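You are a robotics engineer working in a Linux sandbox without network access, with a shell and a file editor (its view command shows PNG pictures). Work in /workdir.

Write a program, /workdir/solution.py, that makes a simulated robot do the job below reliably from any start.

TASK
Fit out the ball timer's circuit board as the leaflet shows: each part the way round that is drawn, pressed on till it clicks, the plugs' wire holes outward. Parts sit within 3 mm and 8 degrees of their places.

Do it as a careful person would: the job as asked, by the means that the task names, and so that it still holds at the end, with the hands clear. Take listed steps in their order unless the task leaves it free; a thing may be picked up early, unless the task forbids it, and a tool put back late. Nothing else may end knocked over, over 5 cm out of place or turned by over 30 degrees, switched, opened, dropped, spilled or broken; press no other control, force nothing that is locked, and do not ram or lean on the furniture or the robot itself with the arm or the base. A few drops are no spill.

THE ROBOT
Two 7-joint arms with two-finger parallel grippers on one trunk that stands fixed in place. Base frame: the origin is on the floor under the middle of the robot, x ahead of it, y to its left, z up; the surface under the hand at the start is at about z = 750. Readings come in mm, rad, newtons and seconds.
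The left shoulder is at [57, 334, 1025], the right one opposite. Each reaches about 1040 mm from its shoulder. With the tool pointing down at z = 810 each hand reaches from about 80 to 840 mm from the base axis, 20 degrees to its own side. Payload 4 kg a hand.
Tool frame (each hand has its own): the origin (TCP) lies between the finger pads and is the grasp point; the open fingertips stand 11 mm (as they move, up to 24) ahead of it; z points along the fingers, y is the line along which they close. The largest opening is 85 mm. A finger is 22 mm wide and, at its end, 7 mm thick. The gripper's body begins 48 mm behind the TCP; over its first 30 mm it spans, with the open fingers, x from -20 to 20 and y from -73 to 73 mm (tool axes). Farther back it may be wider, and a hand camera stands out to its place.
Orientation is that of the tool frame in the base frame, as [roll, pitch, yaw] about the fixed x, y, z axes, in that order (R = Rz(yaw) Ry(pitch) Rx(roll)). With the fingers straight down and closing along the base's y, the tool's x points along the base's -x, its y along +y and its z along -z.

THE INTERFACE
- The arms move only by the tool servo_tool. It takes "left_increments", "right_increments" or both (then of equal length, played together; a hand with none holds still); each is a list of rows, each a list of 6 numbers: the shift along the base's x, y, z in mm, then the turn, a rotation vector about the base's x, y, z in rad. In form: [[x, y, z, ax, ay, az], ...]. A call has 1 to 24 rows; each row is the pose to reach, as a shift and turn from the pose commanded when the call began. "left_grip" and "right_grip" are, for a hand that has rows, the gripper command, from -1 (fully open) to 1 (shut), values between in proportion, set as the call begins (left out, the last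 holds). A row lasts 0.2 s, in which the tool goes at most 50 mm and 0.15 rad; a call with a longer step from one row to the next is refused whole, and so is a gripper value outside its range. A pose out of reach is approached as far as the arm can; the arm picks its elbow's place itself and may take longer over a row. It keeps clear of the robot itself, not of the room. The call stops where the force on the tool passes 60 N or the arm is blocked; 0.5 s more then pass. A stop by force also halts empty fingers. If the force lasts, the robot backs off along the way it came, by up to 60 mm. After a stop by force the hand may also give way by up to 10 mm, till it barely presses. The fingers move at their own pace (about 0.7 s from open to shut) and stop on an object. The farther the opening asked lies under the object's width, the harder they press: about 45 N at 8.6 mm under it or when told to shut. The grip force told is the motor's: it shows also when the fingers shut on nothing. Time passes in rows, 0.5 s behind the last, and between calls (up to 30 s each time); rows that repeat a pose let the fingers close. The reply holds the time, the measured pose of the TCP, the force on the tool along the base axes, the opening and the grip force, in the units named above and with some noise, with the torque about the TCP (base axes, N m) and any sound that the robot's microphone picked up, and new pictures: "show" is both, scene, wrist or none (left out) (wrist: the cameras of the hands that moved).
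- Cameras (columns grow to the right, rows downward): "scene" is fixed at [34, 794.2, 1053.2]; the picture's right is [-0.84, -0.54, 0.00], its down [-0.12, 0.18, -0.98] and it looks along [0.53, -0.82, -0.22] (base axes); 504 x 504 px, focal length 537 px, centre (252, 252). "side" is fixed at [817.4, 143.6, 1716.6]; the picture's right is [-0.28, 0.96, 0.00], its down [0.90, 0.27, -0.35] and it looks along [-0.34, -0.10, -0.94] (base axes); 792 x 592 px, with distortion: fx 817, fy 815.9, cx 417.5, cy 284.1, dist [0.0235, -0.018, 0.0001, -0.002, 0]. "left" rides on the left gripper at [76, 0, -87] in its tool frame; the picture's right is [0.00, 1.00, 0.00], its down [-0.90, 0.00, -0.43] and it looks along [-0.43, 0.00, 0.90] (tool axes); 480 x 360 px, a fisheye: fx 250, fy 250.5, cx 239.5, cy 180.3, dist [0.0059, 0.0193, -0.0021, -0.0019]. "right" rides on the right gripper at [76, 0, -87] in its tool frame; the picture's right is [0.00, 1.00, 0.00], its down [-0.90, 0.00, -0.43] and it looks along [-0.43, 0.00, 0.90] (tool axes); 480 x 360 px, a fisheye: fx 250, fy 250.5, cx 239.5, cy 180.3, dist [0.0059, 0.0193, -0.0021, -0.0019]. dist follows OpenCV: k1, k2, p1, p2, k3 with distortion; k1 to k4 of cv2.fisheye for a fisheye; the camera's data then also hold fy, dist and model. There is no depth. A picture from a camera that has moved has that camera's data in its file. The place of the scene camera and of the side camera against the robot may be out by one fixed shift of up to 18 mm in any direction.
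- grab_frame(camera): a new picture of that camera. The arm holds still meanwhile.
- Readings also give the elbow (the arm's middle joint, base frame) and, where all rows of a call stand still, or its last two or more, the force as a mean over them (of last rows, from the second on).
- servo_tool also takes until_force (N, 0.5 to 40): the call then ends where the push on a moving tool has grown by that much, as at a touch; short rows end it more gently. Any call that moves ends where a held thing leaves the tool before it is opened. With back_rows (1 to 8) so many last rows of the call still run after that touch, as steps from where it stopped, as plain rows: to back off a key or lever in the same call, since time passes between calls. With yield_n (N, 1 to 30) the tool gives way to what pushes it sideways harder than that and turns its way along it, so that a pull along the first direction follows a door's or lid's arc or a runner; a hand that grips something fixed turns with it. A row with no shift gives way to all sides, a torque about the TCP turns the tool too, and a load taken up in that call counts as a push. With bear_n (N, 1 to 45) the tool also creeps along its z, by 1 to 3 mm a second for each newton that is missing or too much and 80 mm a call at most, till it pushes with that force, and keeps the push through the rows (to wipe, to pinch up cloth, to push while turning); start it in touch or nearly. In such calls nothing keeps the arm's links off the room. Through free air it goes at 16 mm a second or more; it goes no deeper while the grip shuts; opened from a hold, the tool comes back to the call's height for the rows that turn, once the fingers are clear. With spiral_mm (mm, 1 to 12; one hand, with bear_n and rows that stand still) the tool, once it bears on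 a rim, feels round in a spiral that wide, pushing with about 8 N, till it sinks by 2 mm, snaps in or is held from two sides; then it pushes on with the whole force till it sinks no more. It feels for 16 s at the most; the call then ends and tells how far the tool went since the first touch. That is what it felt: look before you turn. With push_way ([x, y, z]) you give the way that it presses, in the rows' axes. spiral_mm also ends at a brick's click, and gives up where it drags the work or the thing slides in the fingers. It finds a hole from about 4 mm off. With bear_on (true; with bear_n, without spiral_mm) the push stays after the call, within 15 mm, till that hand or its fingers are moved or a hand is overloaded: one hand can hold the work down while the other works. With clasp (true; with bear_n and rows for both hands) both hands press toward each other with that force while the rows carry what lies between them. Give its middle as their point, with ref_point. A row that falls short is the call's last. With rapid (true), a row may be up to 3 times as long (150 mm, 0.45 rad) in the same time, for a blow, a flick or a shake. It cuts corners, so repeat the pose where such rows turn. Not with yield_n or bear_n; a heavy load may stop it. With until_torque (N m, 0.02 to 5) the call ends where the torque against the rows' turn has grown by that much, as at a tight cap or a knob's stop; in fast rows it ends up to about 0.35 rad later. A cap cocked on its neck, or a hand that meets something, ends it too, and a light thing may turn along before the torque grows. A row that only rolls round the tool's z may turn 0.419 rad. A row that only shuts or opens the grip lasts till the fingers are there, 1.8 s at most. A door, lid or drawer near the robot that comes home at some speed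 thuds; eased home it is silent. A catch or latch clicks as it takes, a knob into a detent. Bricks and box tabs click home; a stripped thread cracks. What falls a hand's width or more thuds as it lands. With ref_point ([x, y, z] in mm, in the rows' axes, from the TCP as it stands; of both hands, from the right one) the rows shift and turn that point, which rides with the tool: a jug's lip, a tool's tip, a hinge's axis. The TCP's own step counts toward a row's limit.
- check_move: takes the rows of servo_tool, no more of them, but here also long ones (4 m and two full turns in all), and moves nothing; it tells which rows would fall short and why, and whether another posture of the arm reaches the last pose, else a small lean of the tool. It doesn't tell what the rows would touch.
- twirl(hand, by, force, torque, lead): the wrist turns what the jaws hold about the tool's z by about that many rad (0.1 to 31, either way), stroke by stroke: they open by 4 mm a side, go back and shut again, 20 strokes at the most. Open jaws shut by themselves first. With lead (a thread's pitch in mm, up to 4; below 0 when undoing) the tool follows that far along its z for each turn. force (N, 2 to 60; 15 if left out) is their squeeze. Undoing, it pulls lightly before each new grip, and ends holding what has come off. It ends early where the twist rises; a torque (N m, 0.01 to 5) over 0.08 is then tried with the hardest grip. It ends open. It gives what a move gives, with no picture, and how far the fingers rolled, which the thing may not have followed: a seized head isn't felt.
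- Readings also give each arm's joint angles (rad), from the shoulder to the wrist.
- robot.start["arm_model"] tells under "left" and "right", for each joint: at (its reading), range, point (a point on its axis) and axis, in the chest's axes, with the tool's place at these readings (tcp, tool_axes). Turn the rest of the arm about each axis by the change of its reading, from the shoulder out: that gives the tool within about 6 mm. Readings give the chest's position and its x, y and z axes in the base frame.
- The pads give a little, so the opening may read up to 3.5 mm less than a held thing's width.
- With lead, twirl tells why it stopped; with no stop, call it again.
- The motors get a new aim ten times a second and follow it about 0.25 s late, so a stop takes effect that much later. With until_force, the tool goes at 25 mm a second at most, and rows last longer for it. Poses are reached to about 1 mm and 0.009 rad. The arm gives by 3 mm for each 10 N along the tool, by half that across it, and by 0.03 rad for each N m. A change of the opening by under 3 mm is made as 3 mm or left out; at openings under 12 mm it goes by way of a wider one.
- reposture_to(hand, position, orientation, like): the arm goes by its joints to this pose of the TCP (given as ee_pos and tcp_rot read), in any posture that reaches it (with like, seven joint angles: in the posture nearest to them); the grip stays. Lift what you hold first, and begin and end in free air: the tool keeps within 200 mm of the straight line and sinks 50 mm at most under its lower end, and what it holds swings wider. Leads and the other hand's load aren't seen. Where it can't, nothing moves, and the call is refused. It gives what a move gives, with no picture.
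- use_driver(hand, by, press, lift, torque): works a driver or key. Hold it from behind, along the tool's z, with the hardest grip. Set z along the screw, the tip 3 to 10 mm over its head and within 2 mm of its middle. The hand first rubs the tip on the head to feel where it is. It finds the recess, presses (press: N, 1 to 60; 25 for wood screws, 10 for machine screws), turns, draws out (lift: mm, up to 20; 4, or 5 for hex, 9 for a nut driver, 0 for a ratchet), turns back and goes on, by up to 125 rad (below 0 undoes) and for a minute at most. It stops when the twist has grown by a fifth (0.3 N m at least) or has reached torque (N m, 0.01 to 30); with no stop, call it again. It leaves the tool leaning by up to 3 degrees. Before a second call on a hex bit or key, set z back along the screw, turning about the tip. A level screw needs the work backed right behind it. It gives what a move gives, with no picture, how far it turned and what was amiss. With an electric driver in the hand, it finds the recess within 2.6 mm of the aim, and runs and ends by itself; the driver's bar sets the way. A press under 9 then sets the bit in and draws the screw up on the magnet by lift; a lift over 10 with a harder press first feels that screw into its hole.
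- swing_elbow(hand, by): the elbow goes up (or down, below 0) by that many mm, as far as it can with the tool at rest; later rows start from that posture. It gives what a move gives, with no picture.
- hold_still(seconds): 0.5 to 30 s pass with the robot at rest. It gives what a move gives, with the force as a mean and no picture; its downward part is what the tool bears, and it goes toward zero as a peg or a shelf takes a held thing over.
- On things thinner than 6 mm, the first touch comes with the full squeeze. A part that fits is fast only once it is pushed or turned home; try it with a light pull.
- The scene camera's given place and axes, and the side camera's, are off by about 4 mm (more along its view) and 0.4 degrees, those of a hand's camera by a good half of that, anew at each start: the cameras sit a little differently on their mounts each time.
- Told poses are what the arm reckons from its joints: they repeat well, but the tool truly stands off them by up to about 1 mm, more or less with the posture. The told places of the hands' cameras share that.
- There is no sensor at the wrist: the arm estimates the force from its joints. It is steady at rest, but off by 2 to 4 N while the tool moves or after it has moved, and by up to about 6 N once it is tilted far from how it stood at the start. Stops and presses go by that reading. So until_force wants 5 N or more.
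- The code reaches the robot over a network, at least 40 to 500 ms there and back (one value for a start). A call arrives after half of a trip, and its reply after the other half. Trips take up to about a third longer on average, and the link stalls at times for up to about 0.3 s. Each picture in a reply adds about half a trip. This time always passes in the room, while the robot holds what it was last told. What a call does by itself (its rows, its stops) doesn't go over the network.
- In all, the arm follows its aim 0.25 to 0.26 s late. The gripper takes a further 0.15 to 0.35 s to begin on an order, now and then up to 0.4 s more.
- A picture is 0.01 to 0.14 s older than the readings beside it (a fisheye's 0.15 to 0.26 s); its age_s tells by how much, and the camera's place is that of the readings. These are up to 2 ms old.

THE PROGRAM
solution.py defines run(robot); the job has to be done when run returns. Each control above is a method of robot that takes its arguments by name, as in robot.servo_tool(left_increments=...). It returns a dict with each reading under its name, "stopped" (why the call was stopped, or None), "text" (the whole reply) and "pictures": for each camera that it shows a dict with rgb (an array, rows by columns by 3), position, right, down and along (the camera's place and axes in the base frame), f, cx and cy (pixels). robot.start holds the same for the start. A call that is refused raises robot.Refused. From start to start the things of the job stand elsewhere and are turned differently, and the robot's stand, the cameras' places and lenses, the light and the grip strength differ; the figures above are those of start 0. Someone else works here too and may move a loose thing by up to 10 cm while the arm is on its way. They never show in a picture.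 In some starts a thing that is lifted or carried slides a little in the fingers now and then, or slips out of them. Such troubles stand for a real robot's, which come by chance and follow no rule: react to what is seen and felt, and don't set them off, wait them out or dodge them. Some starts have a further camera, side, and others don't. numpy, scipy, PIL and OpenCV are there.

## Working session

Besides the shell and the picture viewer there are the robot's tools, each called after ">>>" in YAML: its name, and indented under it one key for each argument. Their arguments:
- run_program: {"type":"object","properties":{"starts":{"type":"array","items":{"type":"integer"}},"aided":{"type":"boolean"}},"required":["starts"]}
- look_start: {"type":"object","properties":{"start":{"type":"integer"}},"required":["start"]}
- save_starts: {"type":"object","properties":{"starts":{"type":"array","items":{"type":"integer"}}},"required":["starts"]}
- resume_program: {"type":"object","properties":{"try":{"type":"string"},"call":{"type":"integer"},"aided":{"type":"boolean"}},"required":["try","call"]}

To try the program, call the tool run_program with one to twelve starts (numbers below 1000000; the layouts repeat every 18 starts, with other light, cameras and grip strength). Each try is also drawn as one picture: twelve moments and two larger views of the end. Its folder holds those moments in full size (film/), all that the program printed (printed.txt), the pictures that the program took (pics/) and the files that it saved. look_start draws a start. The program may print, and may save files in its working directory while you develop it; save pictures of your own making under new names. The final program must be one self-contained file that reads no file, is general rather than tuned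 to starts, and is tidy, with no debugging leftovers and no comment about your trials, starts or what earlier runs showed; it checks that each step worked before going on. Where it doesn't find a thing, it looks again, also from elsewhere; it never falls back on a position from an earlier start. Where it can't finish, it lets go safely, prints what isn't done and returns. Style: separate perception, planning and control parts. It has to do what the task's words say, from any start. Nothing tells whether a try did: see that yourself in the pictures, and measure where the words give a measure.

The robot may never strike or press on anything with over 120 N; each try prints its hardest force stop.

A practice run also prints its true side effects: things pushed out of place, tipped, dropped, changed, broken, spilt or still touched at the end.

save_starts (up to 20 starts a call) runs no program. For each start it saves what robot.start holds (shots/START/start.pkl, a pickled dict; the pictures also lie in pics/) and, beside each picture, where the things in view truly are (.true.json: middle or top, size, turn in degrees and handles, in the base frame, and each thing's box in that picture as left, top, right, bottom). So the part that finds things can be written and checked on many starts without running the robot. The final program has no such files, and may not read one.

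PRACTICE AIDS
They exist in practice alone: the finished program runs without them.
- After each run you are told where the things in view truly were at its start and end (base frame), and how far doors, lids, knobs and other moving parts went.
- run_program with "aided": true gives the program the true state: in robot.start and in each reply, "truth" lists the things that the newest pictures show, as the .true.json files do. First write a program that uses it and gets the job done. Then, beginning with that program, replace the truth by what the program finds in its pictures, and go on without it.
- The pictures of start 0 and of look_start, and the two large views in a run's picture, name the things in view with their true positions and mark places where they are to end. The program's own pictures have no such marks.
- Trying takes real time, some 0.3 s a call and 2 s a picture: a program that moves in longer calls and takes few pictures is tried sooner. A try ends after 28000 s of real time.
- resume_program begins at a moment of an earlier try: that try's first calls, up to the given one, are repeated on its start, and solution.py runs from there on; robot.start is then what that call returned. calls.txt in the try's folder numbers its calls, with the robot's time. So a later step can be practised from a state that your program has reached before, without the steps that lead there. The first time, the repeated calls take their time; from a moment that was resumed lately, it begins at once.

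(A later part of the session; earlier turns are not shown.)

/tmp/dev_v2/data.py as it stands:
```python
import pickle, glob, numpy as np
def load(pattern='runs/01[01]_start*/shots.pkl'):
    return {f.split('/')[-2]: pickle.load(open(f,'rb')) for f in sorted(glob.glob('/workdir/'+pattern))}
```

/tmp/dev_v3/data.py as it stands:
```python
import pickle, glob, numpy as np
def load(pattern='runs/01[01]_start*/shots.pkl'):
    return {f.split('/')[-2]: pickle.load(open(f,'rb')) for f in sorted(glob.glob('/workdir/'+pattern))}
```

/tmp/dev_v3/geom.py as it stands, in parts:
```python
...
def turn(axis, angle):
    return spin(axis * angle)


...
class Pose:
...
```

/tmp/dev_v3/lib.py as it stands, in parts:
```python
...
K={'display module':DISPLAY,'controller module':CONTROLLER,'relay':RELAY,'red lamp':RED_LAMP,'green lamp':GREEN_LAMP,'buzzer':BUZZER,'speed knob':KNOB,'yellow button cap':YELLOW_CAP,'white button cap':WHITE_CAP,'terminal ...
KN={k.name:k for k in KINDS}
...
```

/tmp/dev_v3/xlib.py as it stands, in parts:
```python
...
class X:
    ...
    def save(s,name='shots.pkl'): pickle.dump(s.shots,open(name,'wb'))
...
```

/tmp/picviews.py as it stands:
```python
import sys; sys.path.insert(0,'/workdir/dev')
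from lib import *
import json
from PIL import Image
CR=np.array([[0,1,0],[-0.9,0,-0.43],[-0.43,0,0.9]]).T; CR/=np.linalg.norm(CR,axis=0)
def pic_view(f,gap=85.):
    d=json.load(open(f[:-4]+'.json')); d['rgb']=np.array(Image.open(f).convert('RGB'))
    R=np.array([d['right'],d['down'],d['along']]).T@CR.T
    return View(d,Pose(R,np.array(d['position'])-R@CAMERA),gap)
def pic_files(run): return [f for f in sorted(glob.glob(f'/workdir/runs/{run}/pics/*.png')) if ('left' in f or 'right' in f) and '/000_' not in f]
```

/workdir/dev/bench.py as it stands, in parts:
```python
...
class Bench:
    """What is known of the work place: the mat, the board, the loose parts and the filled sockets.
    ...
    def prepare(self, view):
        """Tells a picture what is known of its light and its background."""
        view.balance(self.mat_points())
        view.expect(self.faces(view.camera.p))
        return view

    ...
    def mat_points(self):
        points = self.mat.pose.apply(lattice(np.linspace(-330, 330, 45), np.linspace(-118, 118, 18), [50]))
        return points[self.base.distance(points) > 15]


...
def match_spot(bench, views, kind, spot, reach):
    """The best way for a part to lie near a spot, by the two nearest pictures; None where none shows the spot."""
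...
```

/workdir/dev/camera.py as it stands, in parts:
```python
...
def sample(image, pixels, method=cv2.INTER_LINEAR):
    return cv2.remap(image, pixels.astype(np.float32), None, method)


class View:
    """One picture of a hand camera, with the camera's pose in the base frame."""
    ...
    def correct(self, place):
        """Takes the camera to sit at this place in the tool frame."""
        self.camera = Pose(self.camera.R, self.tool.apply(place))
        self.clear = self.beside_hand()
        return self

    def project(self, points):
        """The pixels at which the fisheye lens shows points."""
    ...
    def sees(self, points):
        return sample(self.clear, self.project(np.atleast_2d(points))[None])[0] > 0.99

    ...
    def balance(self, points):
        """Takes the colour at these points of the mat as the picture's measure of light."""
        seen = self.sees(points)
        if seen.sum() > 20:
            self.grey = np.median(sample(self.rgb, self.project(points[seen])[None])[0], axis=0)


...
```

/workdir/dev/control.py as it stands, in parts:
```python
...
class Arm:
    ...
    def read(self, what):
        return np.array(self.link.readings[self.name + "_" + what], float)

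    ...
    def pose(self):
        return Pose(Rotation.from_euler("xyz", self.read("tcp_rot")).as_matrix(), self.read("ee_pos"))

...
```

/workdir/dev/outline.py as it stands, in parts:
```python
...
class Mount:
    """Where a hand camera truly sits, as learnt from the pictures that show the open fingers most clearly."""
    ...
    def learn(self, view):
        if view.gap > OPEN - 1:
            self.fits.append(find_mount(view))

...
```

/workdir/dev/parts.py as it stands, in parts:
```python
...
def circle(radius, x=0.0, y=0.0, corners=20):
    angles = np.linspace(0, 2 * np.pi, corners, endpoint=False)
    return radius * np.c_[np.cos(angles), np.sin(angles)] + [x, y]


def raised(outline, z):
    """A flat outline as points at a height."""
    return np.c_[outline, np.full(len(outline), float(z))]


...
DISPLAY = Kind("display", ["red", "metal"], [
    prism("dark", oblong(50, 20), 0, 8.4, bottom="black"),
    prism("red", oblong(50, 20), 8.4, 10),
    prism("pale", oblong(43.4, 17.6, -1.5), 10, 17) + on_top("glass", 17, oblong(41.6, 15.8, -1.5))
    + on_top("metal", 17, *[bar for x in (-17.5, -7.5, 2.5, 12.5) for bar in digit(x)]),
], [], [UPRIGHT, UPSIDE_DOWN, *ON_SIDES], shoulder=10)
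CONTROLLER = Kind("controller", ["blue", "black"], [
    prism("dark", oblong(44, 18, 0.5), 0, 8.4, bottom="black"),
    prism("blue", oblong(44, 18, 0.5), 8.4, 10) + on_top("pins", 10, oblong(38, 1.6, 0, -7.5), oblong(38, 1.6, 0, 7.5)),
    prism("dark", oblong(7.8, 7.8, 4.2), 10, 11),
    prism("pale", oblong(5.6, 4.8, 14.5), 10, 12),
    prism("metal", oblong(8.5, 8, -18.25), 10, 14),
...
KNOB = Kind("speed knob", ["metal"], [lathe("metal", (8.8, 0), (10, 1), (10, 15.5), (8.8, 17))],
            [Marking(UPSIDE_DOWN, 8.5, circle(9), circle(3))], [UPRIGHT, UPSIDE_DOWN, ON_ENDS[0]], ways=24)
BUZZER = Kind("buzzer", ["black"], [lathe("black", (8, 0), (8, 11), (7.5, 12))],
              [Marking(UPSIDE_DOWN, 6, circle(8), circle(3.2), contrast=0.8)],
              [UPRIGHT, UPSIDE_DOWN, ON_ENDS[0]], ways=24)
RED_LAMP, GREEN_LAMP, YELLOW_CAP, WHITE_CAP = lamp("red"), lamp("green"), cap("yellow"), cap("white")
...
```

>>> save_starts:
  starts: [2000,2001,2002,2003,2004,2005,2006,2007,2008,2009,2010,2011,2012,2013,2014,2015,2016,2017,2018,2019]

```text
shots/2000: start.pkl, pics/000_scene.true.json, pics/000_right.true.json, pics/000_left.true.json, pics/000_side.true.json
shots/2001: start.pkl, pics/000_scene.true.json, pics/000_right.true.json, pics/000_left.true.json, pics/000_side.true.json
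shots/2002: start.pkl, pics/000_scene.true.json, pics/000_right.true.json, pics/000_left.true.json, pics/000_side.true.json
shots/2003: start.pkl, pics/000_scene.true.json, pics/000_right.true.json, pics/000_left.true.json, pics/000_side.true.json
shots/2004: start.pkl, pics/000_scene.true.json, pics/000_right.true.json, pics/000_left.true.json, pics/000_side.true.json
shots/2005: start.pkl, pics/000_scene.true.json, pics/000_right.true.json, pics/000_left.true.json, pics/000_side.true.json
shots/2006: start.pkl, pics/000_scene.true.json, pics/000_right.true.json, pics/000_left.true.json, pics/000_side.true.json
shots/2007: start.pkl, pics/000_scene.true.json, pics/000_right.true.json, pics/000_left.true.json, pics/000_side.true.json
shots/2008: start.pkl, pics/000_scene.true.json, pics/000_right.true.json, pics/000_left.true.json, pics/000_side.true.json
shots/2009: start.pkl, pics/000_scene.true.json, pics/000_right.true.json, pics/000_left.true.json, pics/000_side.true.json
shots/2010: start.pkl, pics/000_scene.true.json, pics/000_right.true.json, pics/000_left.true.json, pics/000_side.true.json
shots/2011: start.pkl, pics/000_scene.true.json, pics/000_right.true.json, pics/000_left.true.json, pics/000_side.true.json
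shots/2012: start.pkl, pics/000_scene.true.json, pics/000_right.true.json, pics/000_left.true.json, pics/000_side.true.json
shots/2013: start.pkl, pics/000_scene.true.json, pics/000_right.true.json, pics/000_left.true.json, pics/000_side.true.json
shots/2014: start.pkl, pics/000_scene.true.json, pics/000_right.true.json, pics/000_left.true.json, pics/000_side.true.json
shots/2015: start.pkl, pics/000_scene.true.json, pics/000_right.true.json, pics/000_left.true.json, pics/000_side.true.json
shots/2016: start.pkl, pics/000_scene.true.json, pics/000_right.true.json, pics/000_left.true.json, pics/000_side.true.json
shots/2017: start.pkl, pics/000_scene.true.json, pics/000_right.true.json, pics/000_left.true.json, pics/000_side.true.json
shots/2018: start.pkl, pics/000_scene.true.json, pics/000_right.true.json, pics/000_left.true.json, pics/000_side.true.json
shots/2019: start.pkl, pics/000_scene.true.json, pics/000_right.true.json, pics/000_left.true.json, pics/000_side.true.json
```

```bash
cd /workdir; grep -n "orange" dev/*.py; head -c 900 shots/4/pics/000_left.true.json; cat dev/control.py
```

```text
dev/camera.py:67:HUES = {"blue": (142, 28), "green": (218, 24), "yellow": (273, 11), "orange": (300, 14), "red": (355, 24)}
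{"time_s": 0.0, "things": [{"name": "display module", "centre": [540.0, 134.0, 765.0], "size": [50.0, 20.0, 17.0], "yaw": 9.0, "tilt": 0, "foot_top_z": [757.0, 774.0], "box": [120, 169, 139, 196]}, {"name": "controller module", "centre": [523.0, -273.0, 764.0], "size": [45.0, 18.0, 14.0], "yaw": 102.0, "tilt": 0, "foot_top_z": [757.0, 771.0], "box": [-8, 170, 5, 181]}, {"name": "relay", "centre": [661.0, -208.0, 765.0], "size": [19.0, 15.0, 16.0], "yaw": 28.0, "tilt": 0, "foot_top_z": [757.0, 773.0], "box": [25, 218, 35, 229]}, {"name": "relay", "centre": [551.0, -85.0, 765.0], "size": [19.0, 15.0, 16.0], "yaw": -27.0, "tilt": 0, "foot_top_z": [757.0, 773.0], "box": [44, 181, 53, 194]}, {"name": "red lamp", "centre": [532.0, 240.0, 763.0], "size": [13.0, 13.0, 20.0], "yaw": 0.0, "tilt": 104, "foot_top_z": [753.0, 773.0], "box": [176, 174, 187, 183]}, {"name": "green lamp", "centre": [571HOME, CAUGHT, MISSED = "home", "caught", "missed"


class Dropped(Exception):
    """The part that the fingers held is gone."""


class Link:
    """The robot with its latest readings, and the number of clicks that it has heard."""

    def __init__(self, robot):
        self.robot, self.readings, self.clicks = robot, robot.start, 0

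    def call(self, tool, **arguments):
        reply = getattr(self.robot, tool)(**arguments)
        if "t" in reply:
            self.readings = reply
        sounds = [line for line in reply["text"].splitlines() if "heard" in line]
        self.clicks += sum("snap" in sound or "click" in sound for sound in sounds)
        return reply


class Arm:
    """Moves one arm, its gripper and its camera; `load` holds the corners of a carried part in the tool frame."""

    STILL = [[0.0] * 6]

    def __init__(self, link, name):
        start = link.robot.start
        self.link, self.name, self.mount = link, name, Mount()
        self.load, self.load_gap = None, 0.0
        self.model = ArmModel(start["arm_model"][name], np.array(start["chest position"]), start["chest axes"])

    def read(self, what):
        return np.array(self.link.readings[self.name + "_" + what], float)

    @property
    def pose(self):
        return Pose(Rotation.from_euler("xyz", self.read("tcp_rot")).as_matrix(), self.read("ee_pos"))

    @property
    def gap(self):
        return float(self.read("finger_gap"))

    @property
    def joints(self):
        return self.read("joint angles")

    def call(self, tool, **arguments):
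        reply = self.link.call(tool, **arguments)
        if self.load is not None and (self.gap < 5 or "left the tool" in (reply["stopped"] or "")):
            self.load = None
            raise Dropped
        return reply

    def servo(self, rows, gap=None, **options):
        options[self.name + "_increments"] = np.asarray(rows, float).tolist()
        if gap is not None:
            options[self.name + "_grip"] = float(np.clip(1 - 2 * gap / OPEN, -1, 1))
        return self.call("servo_tool", **options)

    def open_to(self, gap):
        self.load = None
        self.servo(self.STILL, gap)

    def grasp(self, kind, grip):
        """Shuts the fingers; True where they stop on a part as wide as that grip expects."""
        self.servo(self.STILL, 0)
        if grip.squared - 3.5 < self.gap < grip.width + 3.5 and self.read("grip_force") > 5:
            self.load, self.load_gap = grip.pose.inverse().apply(kind.hull), self.gap
        return self.load is not None

    def holds_as_gripped(self):
        return abs(self.gap - self.load_gap) < 1.5

    def follow(self, path, step=45.0, **options):
        """Goes through poses in straight steps; False where the arm stopped or fell short."""
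        poses = [self.pose]
        for goal in path:
            last = poses[-1]
            shift, swing = goal.p - last.p, rotvec(goal.R @ last.R.T)
            count = int(np.ceil(max(np.linalg.norm(shift) / step, np.linalg.norm(swing) / 0.125)))
            if np.linalg.norm(shift) + 100 * np.linalg.norm(swing) > 0.2:
                poses += [Pose(spin(swing * k) @ last.R, last.p + shift * k) for k in np.linspace(0, 1, count + 1)[1:]]
        poses = poses[1:] or poses
        for first in range(0, len(poses), 20):
            here = self.pose
            rows = [np.r_[pose.p - here.p, rotvec(pose.R @ here.R.T)] for pose in poses[first:first + 20]]
            catching_up = int(max(np.linalg.norm(rows[0][:3]) / 49, np.linalg.norm(rows[0][3:]) / 0.148))
            if catching_up > 3:
                return False
            rows[:1] = np.linspace(0, rows[0], catching_up + 2)[1:]
            if self.servo(rows + rows[-1:], **options)["stopped"]:
                return False
        return self.is_at(path[-1], 4)

    def is_at(self, goal, within):
        here = self.pose
        return np.linalg.norm(here.p - goal.p) < within and np.linalg.norm(rotvec(here.R @ goal.R.T)) < within / 100

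    def move(self, goal, **options):
        return self.follow([goal], **options)

    def lift(self, by, step=10.0):
        return self.move(self.pose.shifted(Z * by), step=step)

    def reposture(self, goal, joints):
        try:
            self.call("reposture_to", hand=self.name, position=goal.p.tolist(), like=joints.tolist(),
                      orientation=Rotation.from_matrix(goal.R).as_euler("xyz").tolist())
        except self.link.robot.Refused:
            return False
        return self.is_at(goal, 4)

    def travel(self, goal, level, blocks):
        """Crosses over things at a level to the goal, in a comfortable posture; an empty hand opens on the way."""
        if self.load is None:
            points, height, gap = hand_points(OPEN), level + CARRY, OPEN
        else:
            points, height, gap = np.vstack([hand_points(round(self.gap)), self.load]), level + 45, None
        planned = route(self.model, self.joints, self.pose, goal, points, height, blocks)
        if not planned:
            return False
        path, wanted = planned
        arrived = self.follow(path, gap=gap)
        if self.link.readings["stopped"]:
            return False
        if not arrived or np.abs(self.joints - wanted).max() > 1.0:
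            free = level + CARRY + 50
            self.lift(max(0, free - self.pose.p[2]), step=45)
            ends = (path[-1].shifted(Z * max(0, top - path[-1].p[2])) for top in (free, level + CARRY))
            arrived = any(self.reposture(end, wanted) for end in ends) or arrived
        return arrived and (self.is_at(goal, 2) or self.move(goal))

    def picture(self):
        view = View(self.call("grab_frame", camera=self.name)["pictures"][self.name], self.pose, self.gap)
        self.mount.learn(view)
        return view.correct(self.mount.place)

    def touch_down(self, goal, beyond):
        """Sinks to a pose and a little beyond, slowly at the end; tells how far over it the tool met something."""
        if self.move(goal.shifted(Z * 5), step=5, until_force=8):
            self.move(goal.shifted(-Z * beyond), step=1, until_force=5)
        return self.pose.p[2] - goal.p[2] if self.link.readings["stopped"] else None

    def bear(self, force):
        """Bears straight down for a moment, giving way to the sides, and tells the tool's height then."""
        self.servo(self.STILL * 5, bear_n=float(np.clip(force, 1, 45)), push_way=[0, 0, -1], yield_n=1.5)
        return self.pose.p[2]

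    def press(self, goal, forces, go_on):
        """Sinks on to what stands at a pose and bears ever harder, till it clicks or `go_on(heights)` is false.

        It eases off then, and tells whether it clicked and the tool's height under each force."""
        clicks, heights = self.link.clicks, []
        self.move(goal.shifted(Z * 7), step=5, until_force=8)
        idle = self.read("wrist_force")[2]
        self.touch_down(goal, 4)
        for force in forces:
            heights.append(self.bear(idle + force))
            if self.link.clicks > clicks or not go_on(heights):
                break
        for _ in range(4):
            if self.read("wrist_force")[2] > max(idle + 2, 1) + 1.5:
                self.bear(idle + 2)
        return self.link.clicks > clicks, heights

    def push_on(self, goal):
        """Pushes a held part on to its pins, hard only where it gives; it ends HOME, CAUGHT on them or has MISSED."""
        def gives(heights):
            return len(heights) < 2 or heights[1] < max(heights[0] - 1.0, goal.p[2] + 4)

        def go_on(heights):
            return gives(heights) and heights[-1] > min(heights[0] - 7, goal.p[2] - 1)

        clicked, heights = self.press(goal.shifted(Z * (PIN_HEIGHT - SEAT_HEIGHT)), (6, 13, 19, 25, 31), go_on)
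        if not clicked and not gives(heights):
            self.lift(7, step=5)
        return HOME if clicked else CAUGHT if gives(heights) else MISSED

    def push_down(self, top):
        """Presses on a point with the shut fingertips; True at the click."""
        rot = self.pose.R
        goal = Pose(rot, top - rot @ [PAD_HALF * np.clip(-10 * rot[2, 0], -1, 1), 0, tip_reach(0)])
        self.move(goal.shifted(Z * 25), gap=0)
        clicked, _ = self.press(goal.shifted(Z * 3), (10, 18, 26, 34, 42), lambda heights: True)
        self.lift(HOVER)
        return clicked
```

>>> save_starts:
  starts: [2020,2021,2022,2023,2024,2025,2026,2027,2028,2029,2030,2031,2032,2033,2034,2035,2036,2037,2038,2039]

```text
shots/2020: start.pkl, pics/000_scene.true.json, pics/000_right.true.json, pics/000_left.true.json, pics/000_side.true.json
shots/2021: start.pkl, pics/000_scene.true.json, pics/000_right.true.json, pics/000_left.true.json, pics/000_side.true.json
shots/2022: start.pkl, pics/000_scene.true.json, pics/000_right.true.json, pics/000_left.true.json, pics/000_side.true.json
shots/2023: start.pkl, pics/000_scene.true.json, pics/000_right.true.json, pics/000_left.true.json, pics/000_side.true.json
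shots/2024: start.pkl, pics/000_scene.true.json, pics/000_right.true.json, pics/000_left.true.json, pics/000_side.true.json
shots/2025: start.pkl, pics/000_scene.true.json, pics/000_right.true.json, pics/000_left.true.json, pics/000_side.true.json
shots/2026: start.pkl, pics/000_scene.true.json, pics/000_right.true.json, pics/000_left.true.json, pics/000_side.true.json
shots/2027: start.pkl, pics/000_scene.true.json, pics/000_right.true.json, pics/000_left.true.json, pics/000_side.true.json
shots/2028: start.pkl, pics/000_scene.true.json, pics/000_right.true.json, pics/000_left.true.json, pics/000_side.true.json
shots/2029: start.pkl, pics/000_scene.true.json, pics/000_right.true.json, pics/000_left.true.json, pics/000_side.true.json
shots/2030: start.pkl, pics/000_scene.true.json, pics/000_right.true.json, pics/000_left.true.json, pics/000_side.true.json
shots/2031: start.pkl, pics/000_scene.true.json, pics/000_right.true.json, pics/000_left.true.json, pics/000_side.true.json
shots/2032: start.pkl, pics/000_scene.true.json, pics/000_right.true.json, pics/000_left.true.json, pics/000_side.true.json
shots/2033: start.pkl, pics/000_scene.true.json, pics/000_right.true.json, pics/000_left.true.json, pics/000_side.true.json
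shots/2034: start.pkl, pics/000_scene.true.json, pics/000_right.true.json, pics/000_left.true.json, pics/000_side.true.json
shots/2035: start.pkl, pics/000_scene.true.json, pics/000_right.true.json, pics/000_left.true.json, pics/000_side.true.json
shots/2036: start.pkl, pics/000_scene.true.json, pics/000_right.true.json, pics/000_left.true.json, pics/000_side.true.json
shots/2037: start.pkl, pics/000_scene.true.json, pics/000_right.true.json, pics/000_left.true.json, pics/000_side.true.json
shots/2038: start.pkl, pics/000_scene.true.json, pics/000_right.true.json, pics/000_left.true.json, pics/000_side.true.json
shots/2039: start.pkl, pics/000_scene.true.json, pics/000_right.true.json, pics/000_left.true.json, pics/000_side.true.json
```

>>> save_starts:
  starts: [2040,2041,2042,2043,2044,2045,2046,2047,2048,2049,2050,2051,2052,2053,2054,2055,2056,2057,2058,2059]

```text
shots/2040: start.pkl, pics/000_scene.true.json, pics/000_right.true.json, pics/000_left.true.json, pics/000_side.true.json
shots/2041: start.pkl, pics/000_scene.true.json, pics/000_right.true.json, pics/000_left.true.json, pics/000_side.true.json
shots/2042: start.pkl, pics/000_scene.true.json, pics/000_right.true.json, pics/000_left.true.json, pics/000_side.true.json
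shots/2043: start.pkl, pics/000_scene.true.json, pics/000_right.true.json, pics/000_left.true.json, pics/000_side.true.json
shots/2044: start.pkl, pics/000_scene.true.json, pics/000_right.true.json, pics/000_left.true.json, pics/000_side.true.json
shots/2045: start.pkl, pics/000_scene.true.json, pics/000_right.true.json, pics/000_left.true.json, pics/000_side.true.json
shots/2046: start.pkl, pics/000_scene.true.json, pics/000_right.true.json, pics/000_left.true.json, pics/000_side.true.json
shots/2047: start.pkl, pics/000_scene.true.json, pics/000_right.true.json, pics/000_left.true.json, pics/000_side.true.json
shots/2048: start.pkl, pics/000_scene.true.json, pics/000_right.true.json, pics/000_left.true.json, pics/000_side.true.json
shots/2049: start.pkl, pics/000_scene.true.json, pics/000_right.true.json, pics/000_left.true.json, pics/000_side.true.json
shots/2050: start.pkl, pics/000_scene.true.json, pics/000_right.true.json, pics/000_left.true.json, pics/000_side.true.json
shots/2051: start.pkl, pics/000_scene.true.json, pics/000_right.true.json, pics/000_left.true.json, pics/000_side.true.json
shots/2052: start.pkl, pics/000_scene.true.json, pics/000_right.true.json, pics/000_left.true.json, pics/000_side.true.json
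shots/2053: start.pkl, pics/000_scene.true.json, pics/000_right.true.json, pics/000_left.true.json, pics/000_side.true.json
shots/2054: start.pkl, pics/000_scene.true.json, pics/000_right.true.json, pics/000_left.true.json, pics/000_side.true.json
shots/2055: start.pkl, pics/000_scene.true.json, pics/000_right.true.json, pics/000_left.true.json, pics/000_side.true.json
shots/2056: start.pkl, pics/000_scene.true.json, pics/000_right.true.json, pics/000_left.true.json, pics/000_side.true.json
shots/2057: start.pkl, pics/000_scene.true.json, pics/000_right.true.json, pics/000_left.true.json, pics/000_side.true.json
shots/2058: start.pkl, pics/000_scene.true.json, pics/000_right.true.json, pics/000_left.true.json, pics/000_side.true.json
shots/2059: start.pkl, pics/000_scene.true.json, pics/000_right.true.json, pics/000_left.true.json, pics/000_side.true.json
```

>>> save_starts:
  starts: [2060,2061,2062,2063,2064,2065,2066,2067,2068,2069,2070,2071,2072,2073,2074,2075,2076,2077,2078,2079]

```text
shots/2060: start.pkl, pics/000_scene.true.json, pics/000_right.true.json, pics/000_left.true.json, pics/000_side.true.json
shots/2061: start.pkl, pics/000_scene.true.json, pics/000_right.true.json, pics/000_left.true.json, pics/000_side.true.json
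shots/2062: start.pkl, pics/000_scene.true.json, pics/000_right.true.json, pics/000_left.true.json, pics/000_side.true.json
shots/2063: start.pkl, pics/000_scene.true.json, pics/000_right.true.json, pics/000_left.true.json, pics/000_side.true.json
shots/2064: start.pkl, pics/000_scene.true.json, pics/000_right.true.json, pics/000_left.true.json, pics/000_side.true.json
shots/2065: start.pkl, pics/000_scene.true.json, pics/000_right.true.json, pics/000_left.true.json, pics/000_side.true.json
shots/2066: start.pkl, pics/000_scene.true.json, pics/000_right.true.json, pics/000_left.true.json, pics/000_side.true.json
shots/2067: start.pkl, pics/000_scene.true.json, pics/000_right.true.json, pics/000_left.true.json, pics/000_side.true.json
shots/2068: start.pkl, pics/000_scene.true.json, pics/000_right.true.json, pics/000_left.true.json, pics/000_side.true.json
shots/2069: start.pkl, pics/000_scene.true.json, pics/000_right.true.json, pics/000_left.true.json, pics/000_side.true.json
shots/2070: start.pkl, pics/000_scene.true.json, pics/000_right.true.json, pics/000_left.true.json, pics/000_side.true.json
shots/2071: start.pkl, pics/000_scene.true.json, pics/000_right.true.json, pics/000_left.true.json, pics/000_side.true.json
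shots/2072: start.pkl, pics/000_scene.true.json, pics/000_right.true.json, pics/000_left.true.json, pics/000_side.true.json
shots/2073: start.pkl, pics/000_scene.true.json, pics/000_right.true.json, pics/000_left.true.json, pics/000_side.true.json
shots/2074: start.pkl, pics/000_scene.true.json, pics/000_right.true.json, pics/000_left.true.json, pics/000_side.true.json
shots/2075: start.pkl, pics/000_scene.true.json, pics/000_right.true.json, pics/000_left.true.json, pics/000_side.true.json
shots/2076: start.pkl, pics/000_scene.true.json, pics/000_right.true.json, pics/000_left.true.json, pics/000_side.true.json
shots/2077: start.pkl, pics/000_scene.true.json, pics/000_right.true.json, pics/000_left.true.json, pics/000_side.true.json
shots/2078: start.pkl, pics/000_scene.true.json, pics/000_right.true.json, pics/000_left.true.json, pics/000_side.true.json
shots/2079: start.pkl, pics/000_scene.true.json, pics/000_right.true.json, pics/000_left.true.json, pics/000_side.true.json
```

>>> save_starts:
  starts: [2080,2081,2082,2083,2084,2085,2086,2087,2088,2089,2090,2091,2092,2093,2094,2095,2096,2097,2098,2099]

```text
shots/2080: start.pkl, pics/000_scene.true.json, pics/000_right.true.json, pics/000_left.true.json, pics/000_side.true.json
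shots/2081: start.pkl, pics/000_scene.true.json, pics/000_right.true.json, pics/000_left.true.json, pics/000_side.true.json
shots/2082: start.pkl, pics/000_scene.true.json, pics/000_right.true.json, pics/000_left.true.json, pics/000_side.true.json
shots/2083: start.pkl, pics/000_scene.true.json, pics/000_right.true.json, pics/000_left.true.json, pics/000_side.true.json
shots/2084: start.pkl, pics/000_scene.true.json, pics/000_right.true.json, pics/000_left.true.json, pics/000_side.true.json
shots/2085: start.pkl, pics/000_scene.true.json, pics/000_right.true.json, pics/000_left.true.json, pics/000_side.true.json
shots/2086: start.pkl, pics/000_scene.true.json, pics/000_right.true.json, pics/000_left.true.json, pics/000_side.true.json
shots/2087: start.pkl, pics/000_scene.true.json, pics/000_right.true.json, pics/000_left.true.json, pics/000_side.true.json
shots/2088: start.pkl, pics/000_scene.true.json, pics/000_right.true.json, pics/000_left.true.json, pics/000_side.true.json
shots/2089: start.pkl, pics/000_scene.true.json, pics/000_right.true.json, pics/000_left.true.json, pics/000_side.true.json
shots/2090: start.pkl, pics/000_scene.true.json, pics/000_right.true.json, pics/000_left.true.json, pics/000_side.true.json
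shots/2091: start.pkl, pics/000_scene.true.json, pics/000_right.true.json, pics/000_left.true.json, pics/000_side.true.json
shots/2092: start.pkl, pics/000_scene.true.json, pics/000_right.true.json, pics/000_left.true.json, pics/000_side.true.json
shots/2093: start.pkl, pics/000_scene.true.json, pics/000_right.true.json, pics/000_left.true.json, pics/000_side.true.json
shots/2094: start.pkl, pics/000_scene.true.json, pics/000_right.true.json, pics/000_left.true.json, pics/000_side.true.json
shots/2095: start.pkl, pics/000_scene.true.json, pics/000_right.true.json, pics/000_left.true.json, pics/000_side.true.json
shots/2096: start.pkl, pics/000_scene.true.json, pics/000_right.true.json, pics/000_left.true.json, pics/000_side.true.json
shots/2097: start.pkl, pics/000_scene.true.json, pics/000_right.true.json, pics/000_left.true.json, pics/000_side.true.json
shots/2098: start.pkl, pics/000_scene.true.json, pics/000_right.true.json, pics/000_left.true.json, pics/000_side.true.json
shots/2099: start.pkl, pics/000_scene.true.json, pics/000_right.true.json, pics/000_left.true.json, pics/000_side.true.json
```

>>> save_starts:
  starts: [2100,2101,2102,2103,2104,2105,2106,2107,2108,2109,2110,2111,2112,2113,2114,2115,2116,2117,2118,2119]

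```text
shots/2100: start.pkl, pics/000_scene.true.json, pics/000_right.true.json, pics/000_left.true.json, pics/000_side.true.json
shots/2101: start.pkl, pics/000_scene.true.json, pics/000_right.true.json, pics/000_left.true.json, pics/000_side.true.json
shots/2102: start.pkl, pics/000_scene.true.json, pics/000_right.true.json, pics/000_left.true.json, pics/000_side.true.json
shots/2103: start.pkl, pics/000_scene.true.json, pics/000_right.true.json, pics/000_left.true.json, pics/000_side.true.json
shots/2104: start.pkl, pics/000_scene.true.json, pics/000_right.true.json, pics/000_left.true.json, pics/000_side.true.json
shots/2105: start.pkl, pics/000_scene.true.json, pics/000_right.true.json, pics/000_left.true.json, pics/000_side.true.json
shots/2106: start.pkl, pics/000_scene.true.json, pics/000_right.true.json, pics/000_left.true.json, pics/000_side.true.json
shots/2107: start.pkl, pics/000_scene.true.json, pics/000_right.true.json, pics/000_left.true.json, pics/000_side.true.json
shots/2108: start.pkl, pics/000_scene.true.json, pics/000_right.true.json, pics/000_left.true.json, pics/000_side.true.json
shots/2109: start.pkl, pics/000_scene.true.json, pics/000_right.true.json, pics/000_left.true.json, pics/000_side.true.json
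shots/2110: start.pkl, pics/000_scene.true.json, pics/000_right.true.json, pics/000_left.true.json, pics/000_side.true.json
shots/2111: start.pkl, pics/000_scene.true.json, pics/000_right.true.json, pics/000_left.true.json, pics/000_side.true.json
shots/2112: start.pkl, pics/000_scene.true.json, pics/000_right.true.json, pics/000_left.true.json, pics/000_side.true.json
shots/2113: start.pkl, pics/000_scene.true.json, pics/000_right.true.json, pics/000_left.true.json, pics/000_side.true.json
shots/2114: start.pkl, pics/000_scene.true.json, pics/000_right.true.json, pics/000_left.true.json, pics/000_side.true.json
shots/2115: start.pkl, pics/000_scene.true.json, pics/000_right.true.json, pics/000_left.true.json, pics/000_side.true.json
shots/2116: start.pkl, pics/000_scene.true.json, pics/000_right.true.json, pics/000_left.true.json, pics/000_side.true.json
shots/2117: start.pkl, pics/000_scene.true.json, pics/000_right.true.json, pics/000_left.true.json, pics/000_side.true.json
shots/2118: start.pkl, pics/000_scene.true.json, pics/000_right.true.json, pics/000_left.true.json, pics/000_side.true.json
shots/2119: start.pkl, pics/000_scene.true.json, pics/000_right.true.json, pics/000_left.true.json, pics/000_side.true.json
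```

```bash
cd /workdir; cat > /tmp/sv.py <<'E'
import sys; sys.path.insert(0,'/workdir/dev')
from lib import *
import json
from PIL import Image
TR=pickle.load(open('/tmp/TR.pkl','rb'))
def boards():
    B={}
    for f in glob.glob('/workdir/shots/*/pics/*.true.json'):
        n=int(f.split('/')[3])%18
        for t in json.load(open(f))['things']:
            if t['name']=='timer circuit board': B.setdefault(n,set()).add((*t['centre'],t['yaw']))
    return B
def start_views(n):
    s=pickle.load(open(f'/workdir/shots/{n}/start.pkl','rb')); out=[]
    for h in ('left','right'):
        tool=Pose(Rotation.from_euler('xyz',s[h+'_tcp_rot']).as_matrix(),np.array(s[h+'_ee_pos']))
        v=View(s['pictures'][h],tool,s[h+'_finger_gap']); m=Mount(); m.learn(v); v.correct(m.place)
        out.append((v,json.load(open(f'/workdir/shots/{n}/pics/000_{h}.true.json'))['things']))
    return out
E
python3 - <<'E'
exec(open('/tmp/sv.py').read())
for k,v in sorted(boards().items()): print(k,v)
t=[]
for n in (2000,2001,2002,2003):
    t.append(np.hstack([np.array(Image.open(f'/workdir/shots/{n}/pics/000_{h}.png').convert('RGB')) for h in ('left','right')]))
Image.fromarray(np.vstack(t[:2])).save('/tmp/v.png')
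E
```

```text
0 {(640.0, 60.0, 770.0, -90.0)}
1 {(690.0, -90.0, 770.0, -90.0)}
2 {(690.0, -140.0, 770.0, -90.0)}
3 {(790.0, 60.0, 770.0, -90.0)}
4 {(690.0, 10.0, 770.0, -90.0)}
5 {(740.0, 10.0, 770.0, -90.0)}
6 {(640.0, 60.0, 770.0, -90.0)}
7 {(640.0, -40.0, 770.0, -90.0)}
8 {(790.0, -90.0, 770.0, -90.0)}
9 {(740.0, 10.0, 770.0, -90.0)}
10 {(740.0, 10.0, 770.0, -90.0)}
11 {(790.0, 10.0, 770.0, -90.0)}
12 {(740.0, 60.0, 770.0, -90.0)}
13 {(640.0, 10.0, 770.0, -90.0)}
14 {(690.0, 10.0, 770.0, -90.0)}
15 {(690.0, -40.0, 770.0, -90.0)}
16 {(690.0, 60.0, 770.0, -90.0)}
17 {(740.0, 10.0, 770.0, -90.0)}
```

View /tmp/v.png

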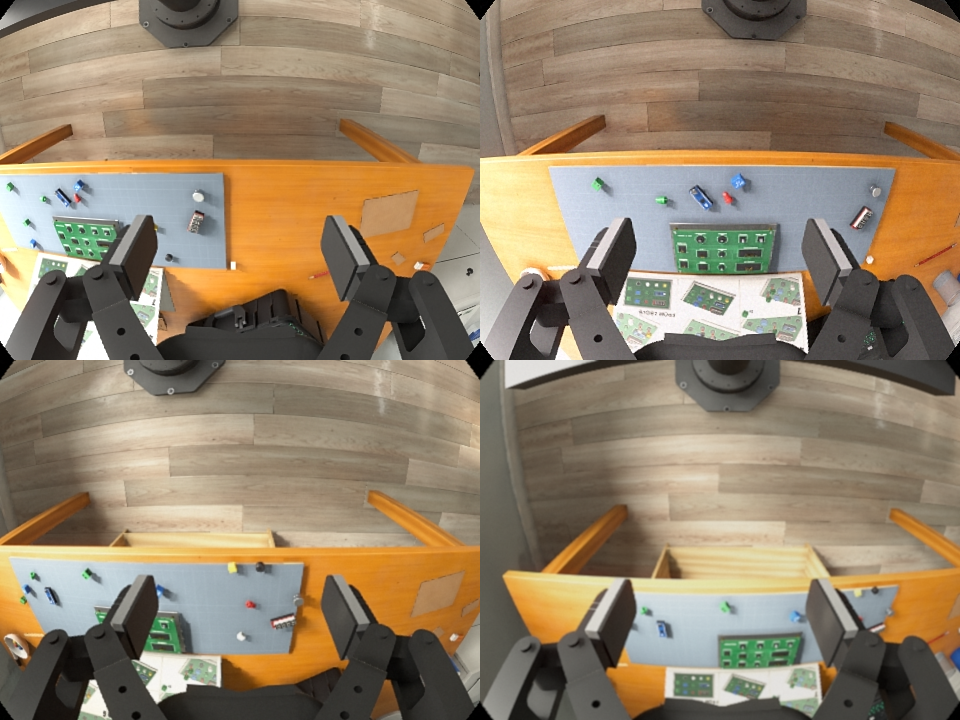

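```bash
cd /workdir; cat > /tmp/s1.py <<'E'
exec(open('/tmp/sv.py').read())
BO={k:list(v)[0] for k,v in boards().items()}
out=[]
for n in list(range(18))+list(range(2000,2120)):
    c=BO[n%18]; B=Bench(Pose(turn(Z,-np.pi/2),np.array([c[0],c[1],774.])))
    for v,T in start_views(n):
        B.prepare(v)
        for t in T:
            k=K.get(t['name'])
            if not k: continue
            P=np.array(t['centre'],float)
            if not v.sees(P+raised(circle(12,corners=8),0)).all() or np.linalg.norm(v.camera.p-P)>520: continue
            out.append(dict(n=n,t=t,view=v,board=B.board))
pickle.dump([ (o['n'],o['t']) for o in out],open('/tmp/s1.pkl','wb'))
rows={}
for o in out:
    v,t=o['view'],o['t']; k=K[t['name']]; P=np.array(t['centre'],float)
    if k in (DISPLAY,CONTROLLER): continue
    B=Bench(o['board'])
    if k in (KNOB,WHITE_CAP,BUZZER,YELLOW_CAP):
        # locate by edges+colour
        m=match_spot(B,[v],k,P,5)
        if not m: continue
        top=np.r_[m.pose.p[:2],t['foot_top_z'][1]]
        pts=top+raised(circle(min(k.size[:2])/6,corners=8),0)
        col=np.median(sample(v.rgb,v.project(pts)[None])[0],axis=0)
        l=np.log(col/v.grey+.1); a,b=l[0]-l[1]-.08,l[2]-l[1]+.07
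        rows.setdefault(k.name,[]).append((o['n'],m.share,(a-b)/2**.5,(a+b)/2**.5,l.max(),col.min(),np.degrees(np.arctan2(b,a))%360,np.hypot(a,b),t['centre'][2],np.linalg.norm(v.camera.p-P)))
    else:
        m=match_spot(B,[v],k,P,5)
        if m: rows.setdefault(k.name,[]).append((o['n'],m.share,0,0,0,0,0,0,t['centre'][2],np.linalg.norm(v.camera.p-P)))
pickle.dump(rows,open('/tmp/rows.pkl','wb'))
for k,r in rows.items():
    r=np.array(r); print(k,len(r),'share pct',np.percentile(r[:,1],[0,2,10,50]),'warm',np.percentile(r[:,2],[0,2,50,98,100]),'cross',np.percentile(r[:,3],[0,2,50,98,100]))
    if k in('speed knob','white button cap','buzzer','yellow button cap'): print(r[np.argsort(r[:,1])[:8]])
E
time python3 /tmp/s1.py
```

```text
relay 239 share pct [-0.23 -0.06  0.2   0.67] warm [0. 0. 0. 0. 0.] cross [0. 0. 0. 0. 0.]
red lamp 135 share pct [0.15 0.41 0.59 0.81] warm [0. 0. 0. 0. 0.] cross [0. 0. 0. 0. 0.]
green lamp 121 share pct [0.05 0.08 0.17 0.76] warm [0. 0. 0. 0. 0.] cross [0. 0. 0. 0. 0.]
buzzer 146 share pct [0.   0.06 0.24 0.51] warm [-0.1  -0.08 -0.03  0.04  0.21] cross [-0.02 -0.02  0.01  0.06  0.09]
[[2049.      0.     -0.08    0.05   -0.65   80.93  101.97    0.09  763.    483.66]
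 [2053.      0.01   -0.08    0.04   -0.65   86.45  107.06    0.09  763.    406.38]
 [2103.      0.01   -0.06    0.04   -0.6    68.49  101.35    0.07  763.    383.33]
 [2006.      0.06    0.06    0.06   -0.66   42.04  356.59    0.09  756.    494.18]
 [2013.      0.08   -0.09    0.01   -0.46  130.92  126.92    0.09  763.    485.8 ]
 [2080.      0.09   -0.1     0.09   -0.63   98.08   92.79    0.13  763.    468.11]
 [2102.      0.12    0.04    0.01   -0.53   42.79  335.52    0.04  756.    452.76]
 [   7.      0.15   -0.07    0.01   -0.57   80.97  128.61    0.07  763.    463.5 ]]
speed knob 146 share pct [-0.1   0.33  0.52  0.7 ] warm [-0.11 -0.03  0.02  0.06  0.08] cross [-0.05 -0.03 -0.01  0.02  0.05]
[[2049.     -0.1    -0.1     0.     -0.06  207.7   134.26    0.1   765.    402.36]
 [2096.      0.02   -0.06    0.02   -0.09  166.94  117.65    0.07  765.    478.51]
 [2110.      0.29    0.04   -0.01   -0.08  152.53  302.92    0.04  758.    457.88]
 [2080.      0.34   -0.03    0.05   -0.12  174.88   71.4     0.06  765.    448.85]
 [2109.      0.39    0.06   -0.03   -0.36   74.97  290.43    0.06  765.    421.69]
 [  16.      0.43    0.02   -0.     -0.29  117.14  302.99    0.02  765.    455.96]
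 [2037.      0.44    0.05   -0.02   -0.02  120.53  291.15    0.06  765.    505.29]
 [2001.      0.45    0.02   -0.02   -0.22  103.6   266.54    0.03  765.    487.56]]
yellow button cap 140 share pct [-0.36 -0.16  0.37  0.75] warm [-0.08  0.01  0.55  1.1   1.22] cross [-0.92 -0.85 -0.51 -0.05  0.02]
[[2060.     -0.36   -0.08    0.02    0.14  254.59  120.51    0.08  762.    501.93]
 [2024.     -0.27    0.01   -0.05    0.23  224.29  231.27    0.05  762.    394.26]
 [2119.     -0.19    0.04   -0.08    0.31  214.77  250.92    0.08  762.    437.09]
 [2119.     -0.15   -0.     -0.02    0.32  222.37  217.69    0.02  762.    441.41]
 [2066.     -0.15    0.12   -0.1     0.33  205.95  273.38    0.16  762.    409.59]
 [2101.     -0.14    0.09   -0.17    0.34  194.17  253.68    0.19  762.    458.02]
 [2096.     -0.08    0.11   -0.11    0.3   165.76  269.21    0.15  762.    515.63]
 [2090.     -0.05    0.12   -0.12    0.29  204.97  271.73    0.17  762.    478.16]]
white button cap 125 share pct [0.26 0.37 0.49 0.77] warm [-0.1  -0.07  0.01  0.07  0.08] cross [-0.04 -0.03 -0.    0.04  0.07]
[[   6.      0.26    0.04   -0.03    0.6   243.07  281.63    0.05  762.    485.64]
 [2095.      0.28    0.07    0.02    0.68  242.26  327.44    0.08  755.    462.81]
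 [2041.      0.33    0.06    0.03    0.59  197.32  341.85    0.07  755.    415.35]
 [2018.      0.41    0.02    0.01    0.42  248.64  339.93    0.02  756.    515.44]
 [2058.      0.43   -0.03    0.      0.75  246.3   134.08    0.03  762.    482.26]
 [2072.      0.43    0.03   -0.03    0.65  231.03  266.55    0.04  756.    487.25]
 [2076.      0.44    0.02   -0.      0.63  238.03  306.85    0.02  762.    460.2 ]
 [2036.      0.44    0.04    0.02    0.38  226.06  336.27    0.05  756.    499.63]]
terminal plug 222 share pct [-0.31  0.13  0.43  0.79] warm [0. 0. 0. 0. 0.] cross [0. 0. 0. 0. 0.]
real	2m10.196s
user	2m7.579s
sys	0m1.129s
```

```bash
cd /workdir; cat > /tmp/s2.py <<'E'
exec(open('/tmp/sv.py').read())
BO={k:list(v)[0] for k,v in boards().items()}
rows=pickle.load(open('/tmp/rows.pkl','rb'))
tiles=[]
for name in ('relay','green lamp','buzzer','speed knob','yellow button cap','terminal plug'):
    r=np.array(rows[name]); r=r[np.argsort(r[:,1])[:8]]
    for row in r:
        n=int(row[0]); c=BO[n%18]; B=Bench(Pose(turn(Z,-np.pi/2),np.array([c[0],c[1],774.])))
        for v,T in start_views(n):
            for t in T:
                P=np.array(t['centre'],float)
                if K.get(t['name']) is KN[name] and abs(np.linalg.norm(v.camera.p-P)-row[-1])<.01:
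                    B.prepare(v); u=v.project(P); h=int(250*35/row[-1])
                    c=cv2.getRectSubPix(v.rgb,(2*h,2*h),tuple(map(float,u)))
                    c=cv2.resize(c,(150,150),interpolation=cv2.INTER_CUBIC).clip(0,255).astype(np.uint8)
                    cv2.putText(c,f'{n} {row[1]:.2f} g{v.grey[1]:.0f}',(2,14),0,.45,(255,0,0),1); tiles.append(c)
Image.fromarray(np.vstack([np.hstack(tiles[k:k+8]) for k in range(0,48,8)])).save('/tmp/v.png')
E
python3 /tmp/s2.py
cat > /tmp/s3.py <<'E'
exec(open('/tmp/picviews.py').read()); exec(open('/tmp/sv.py').read())
BO={k:list(v)[0] for k,v in boards().items()}
seen=set()
for r in sorted(glob.glob('/workdir/runs/02[2-6]*')):
    n=int(r.split('start')[1]); c=BO[n%18]; B=Bench(Pose(turn(Z,-np.pi/2),np.array([c[0],c[1],774.])))
    o=[]
    for h in ('left','right'):
        v=pic_view(r+f'/pics/000_{h}.png'); v.balance(B.mat_points())
        G=[]
        for f in [f for f in pic_files(r.split('/')[-1]) if h in f][:30]:
            w=pic_view(f); w.balance(B.mat_points()); G.append(w.grey[1])
        o.append(f'start {v.grey[1]:.0f} run {min(G):.0f} {np.median(G):.0f} {max(G):.0f}')
    print(n,*o,sep=' | ')
G=[]
for n in range(2000,2120):
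    c=BO[n%18]; B=Bench(Pose(turn(Z,-np.pi/2),np.array([c[0],c[1],774.])))
    for h in ('left','right'):
        v=pic_view(f'/workdir/shots/{n}/pics/000_{h}.png'); v.balance(B.mat_points()); G.append((round(float(v.grey[1])),n,h[0]))
G.sort(); print(G[:8],G[-20:])
E
python3 /tmp/s3.py
```

```text
42 | start 138 run 92 129 160 | start 127 run 85 136 161
43 | start 168 run 128 163 218 | start 162 run 120 157 173
47 | start 178 run 131 169 205 | start 186 run 134 175 195
52 | start 173 run 126 157 217 | start 150 run 99 134 156
49 | start 171 run 118 144 184 | start 157 run 100 143 173
50 | start 148 run 114 144 192 | start 166 run 78 125 159
51 | start 255 run 153 195 221 | start 231 run 145 184 209
53 | start 122 run 121 135 192 | start 129 run 86 115 149
54 | start 169 run 114 149 190 | start 195 run 93 143 164
55 | start 162 run 120 151 192 | start 168 run 93 116 177
57 | start 191 run 142 165 240 | start 252 run 136 178 206
58 | start 138 run 115 143 169 | start 151 run 100 119 144
56 | start 223 run 132 189 235 | start 200 run 131 181 227
59 | start 199 run 137 155 202 | start 247 run 140 192 222
62 | start 184 run 121 145 193 | start 171 run 87 129 153
63 | start 191 run 144 179 222 | start 195 run 124 175 207
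64 | start 133 run 97 144 186 | start 149 run 76 118 140
66 | start 145 run 119 156 207 | start 159 run 127 176 201
69 | start 201 run 138 177 229 | start 192 run 140 188 221
71 | start 164 run 147 163 218 | start 211 run 138 178 208
1008 | start 211 run 148 189 254 | start 196 run 103 170 214
1009 | start 147 run 114 132 171 | start 168 run 93 131 168
1010 | start 183 run 110 156 193 | start 226 run 129 194 216
1011 | start 143 run 112 139 184 | start 228 run 123 174 202
1012 | start 121 run 106 141 172 | start 144 run 94 130 155
1013 | start 175 run 122 157 207 | start 202 run 104 164 192
1014 | start 153 run 119 141 205 | start 133 run 119 157 180
1015 | start 139 run 123 145 160 | start 146 run 125 151 181
1016 | start 144 run 107 130 148 | start 159 run 99 136 164
[(106, 2067, 'l'), (110, 2094, 'r'), (112, 2085, 'l'), (112, 2102, 'l'), (114, 2031, 'l'), (117, 2112, 'l'), (118, 2088, 'l'), (122, 2072, 'r')] [(226, 2008, 'l'), (227, 2074, 'r'), (227, 2080, 'r'), (227, 2107, 'r'), (228, 2024, 'l'), (228, 2025, 'r'), (228, 2091, 'r'), (229, 2020, 'l'), (229, 2116, 'r'), (230, 2019, 'r'), (237, 2050, 'r'), (238, 2033, 'r'), (248, 2096, 'l'), (250, 2080, 'l'), (253, 2021, 'r'), (254, 2013, 'r'), (254, 2049, 'l'), (254, 2060, 'l'), (254, 2060, 'r'), (255, 2118, 'l')]
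```

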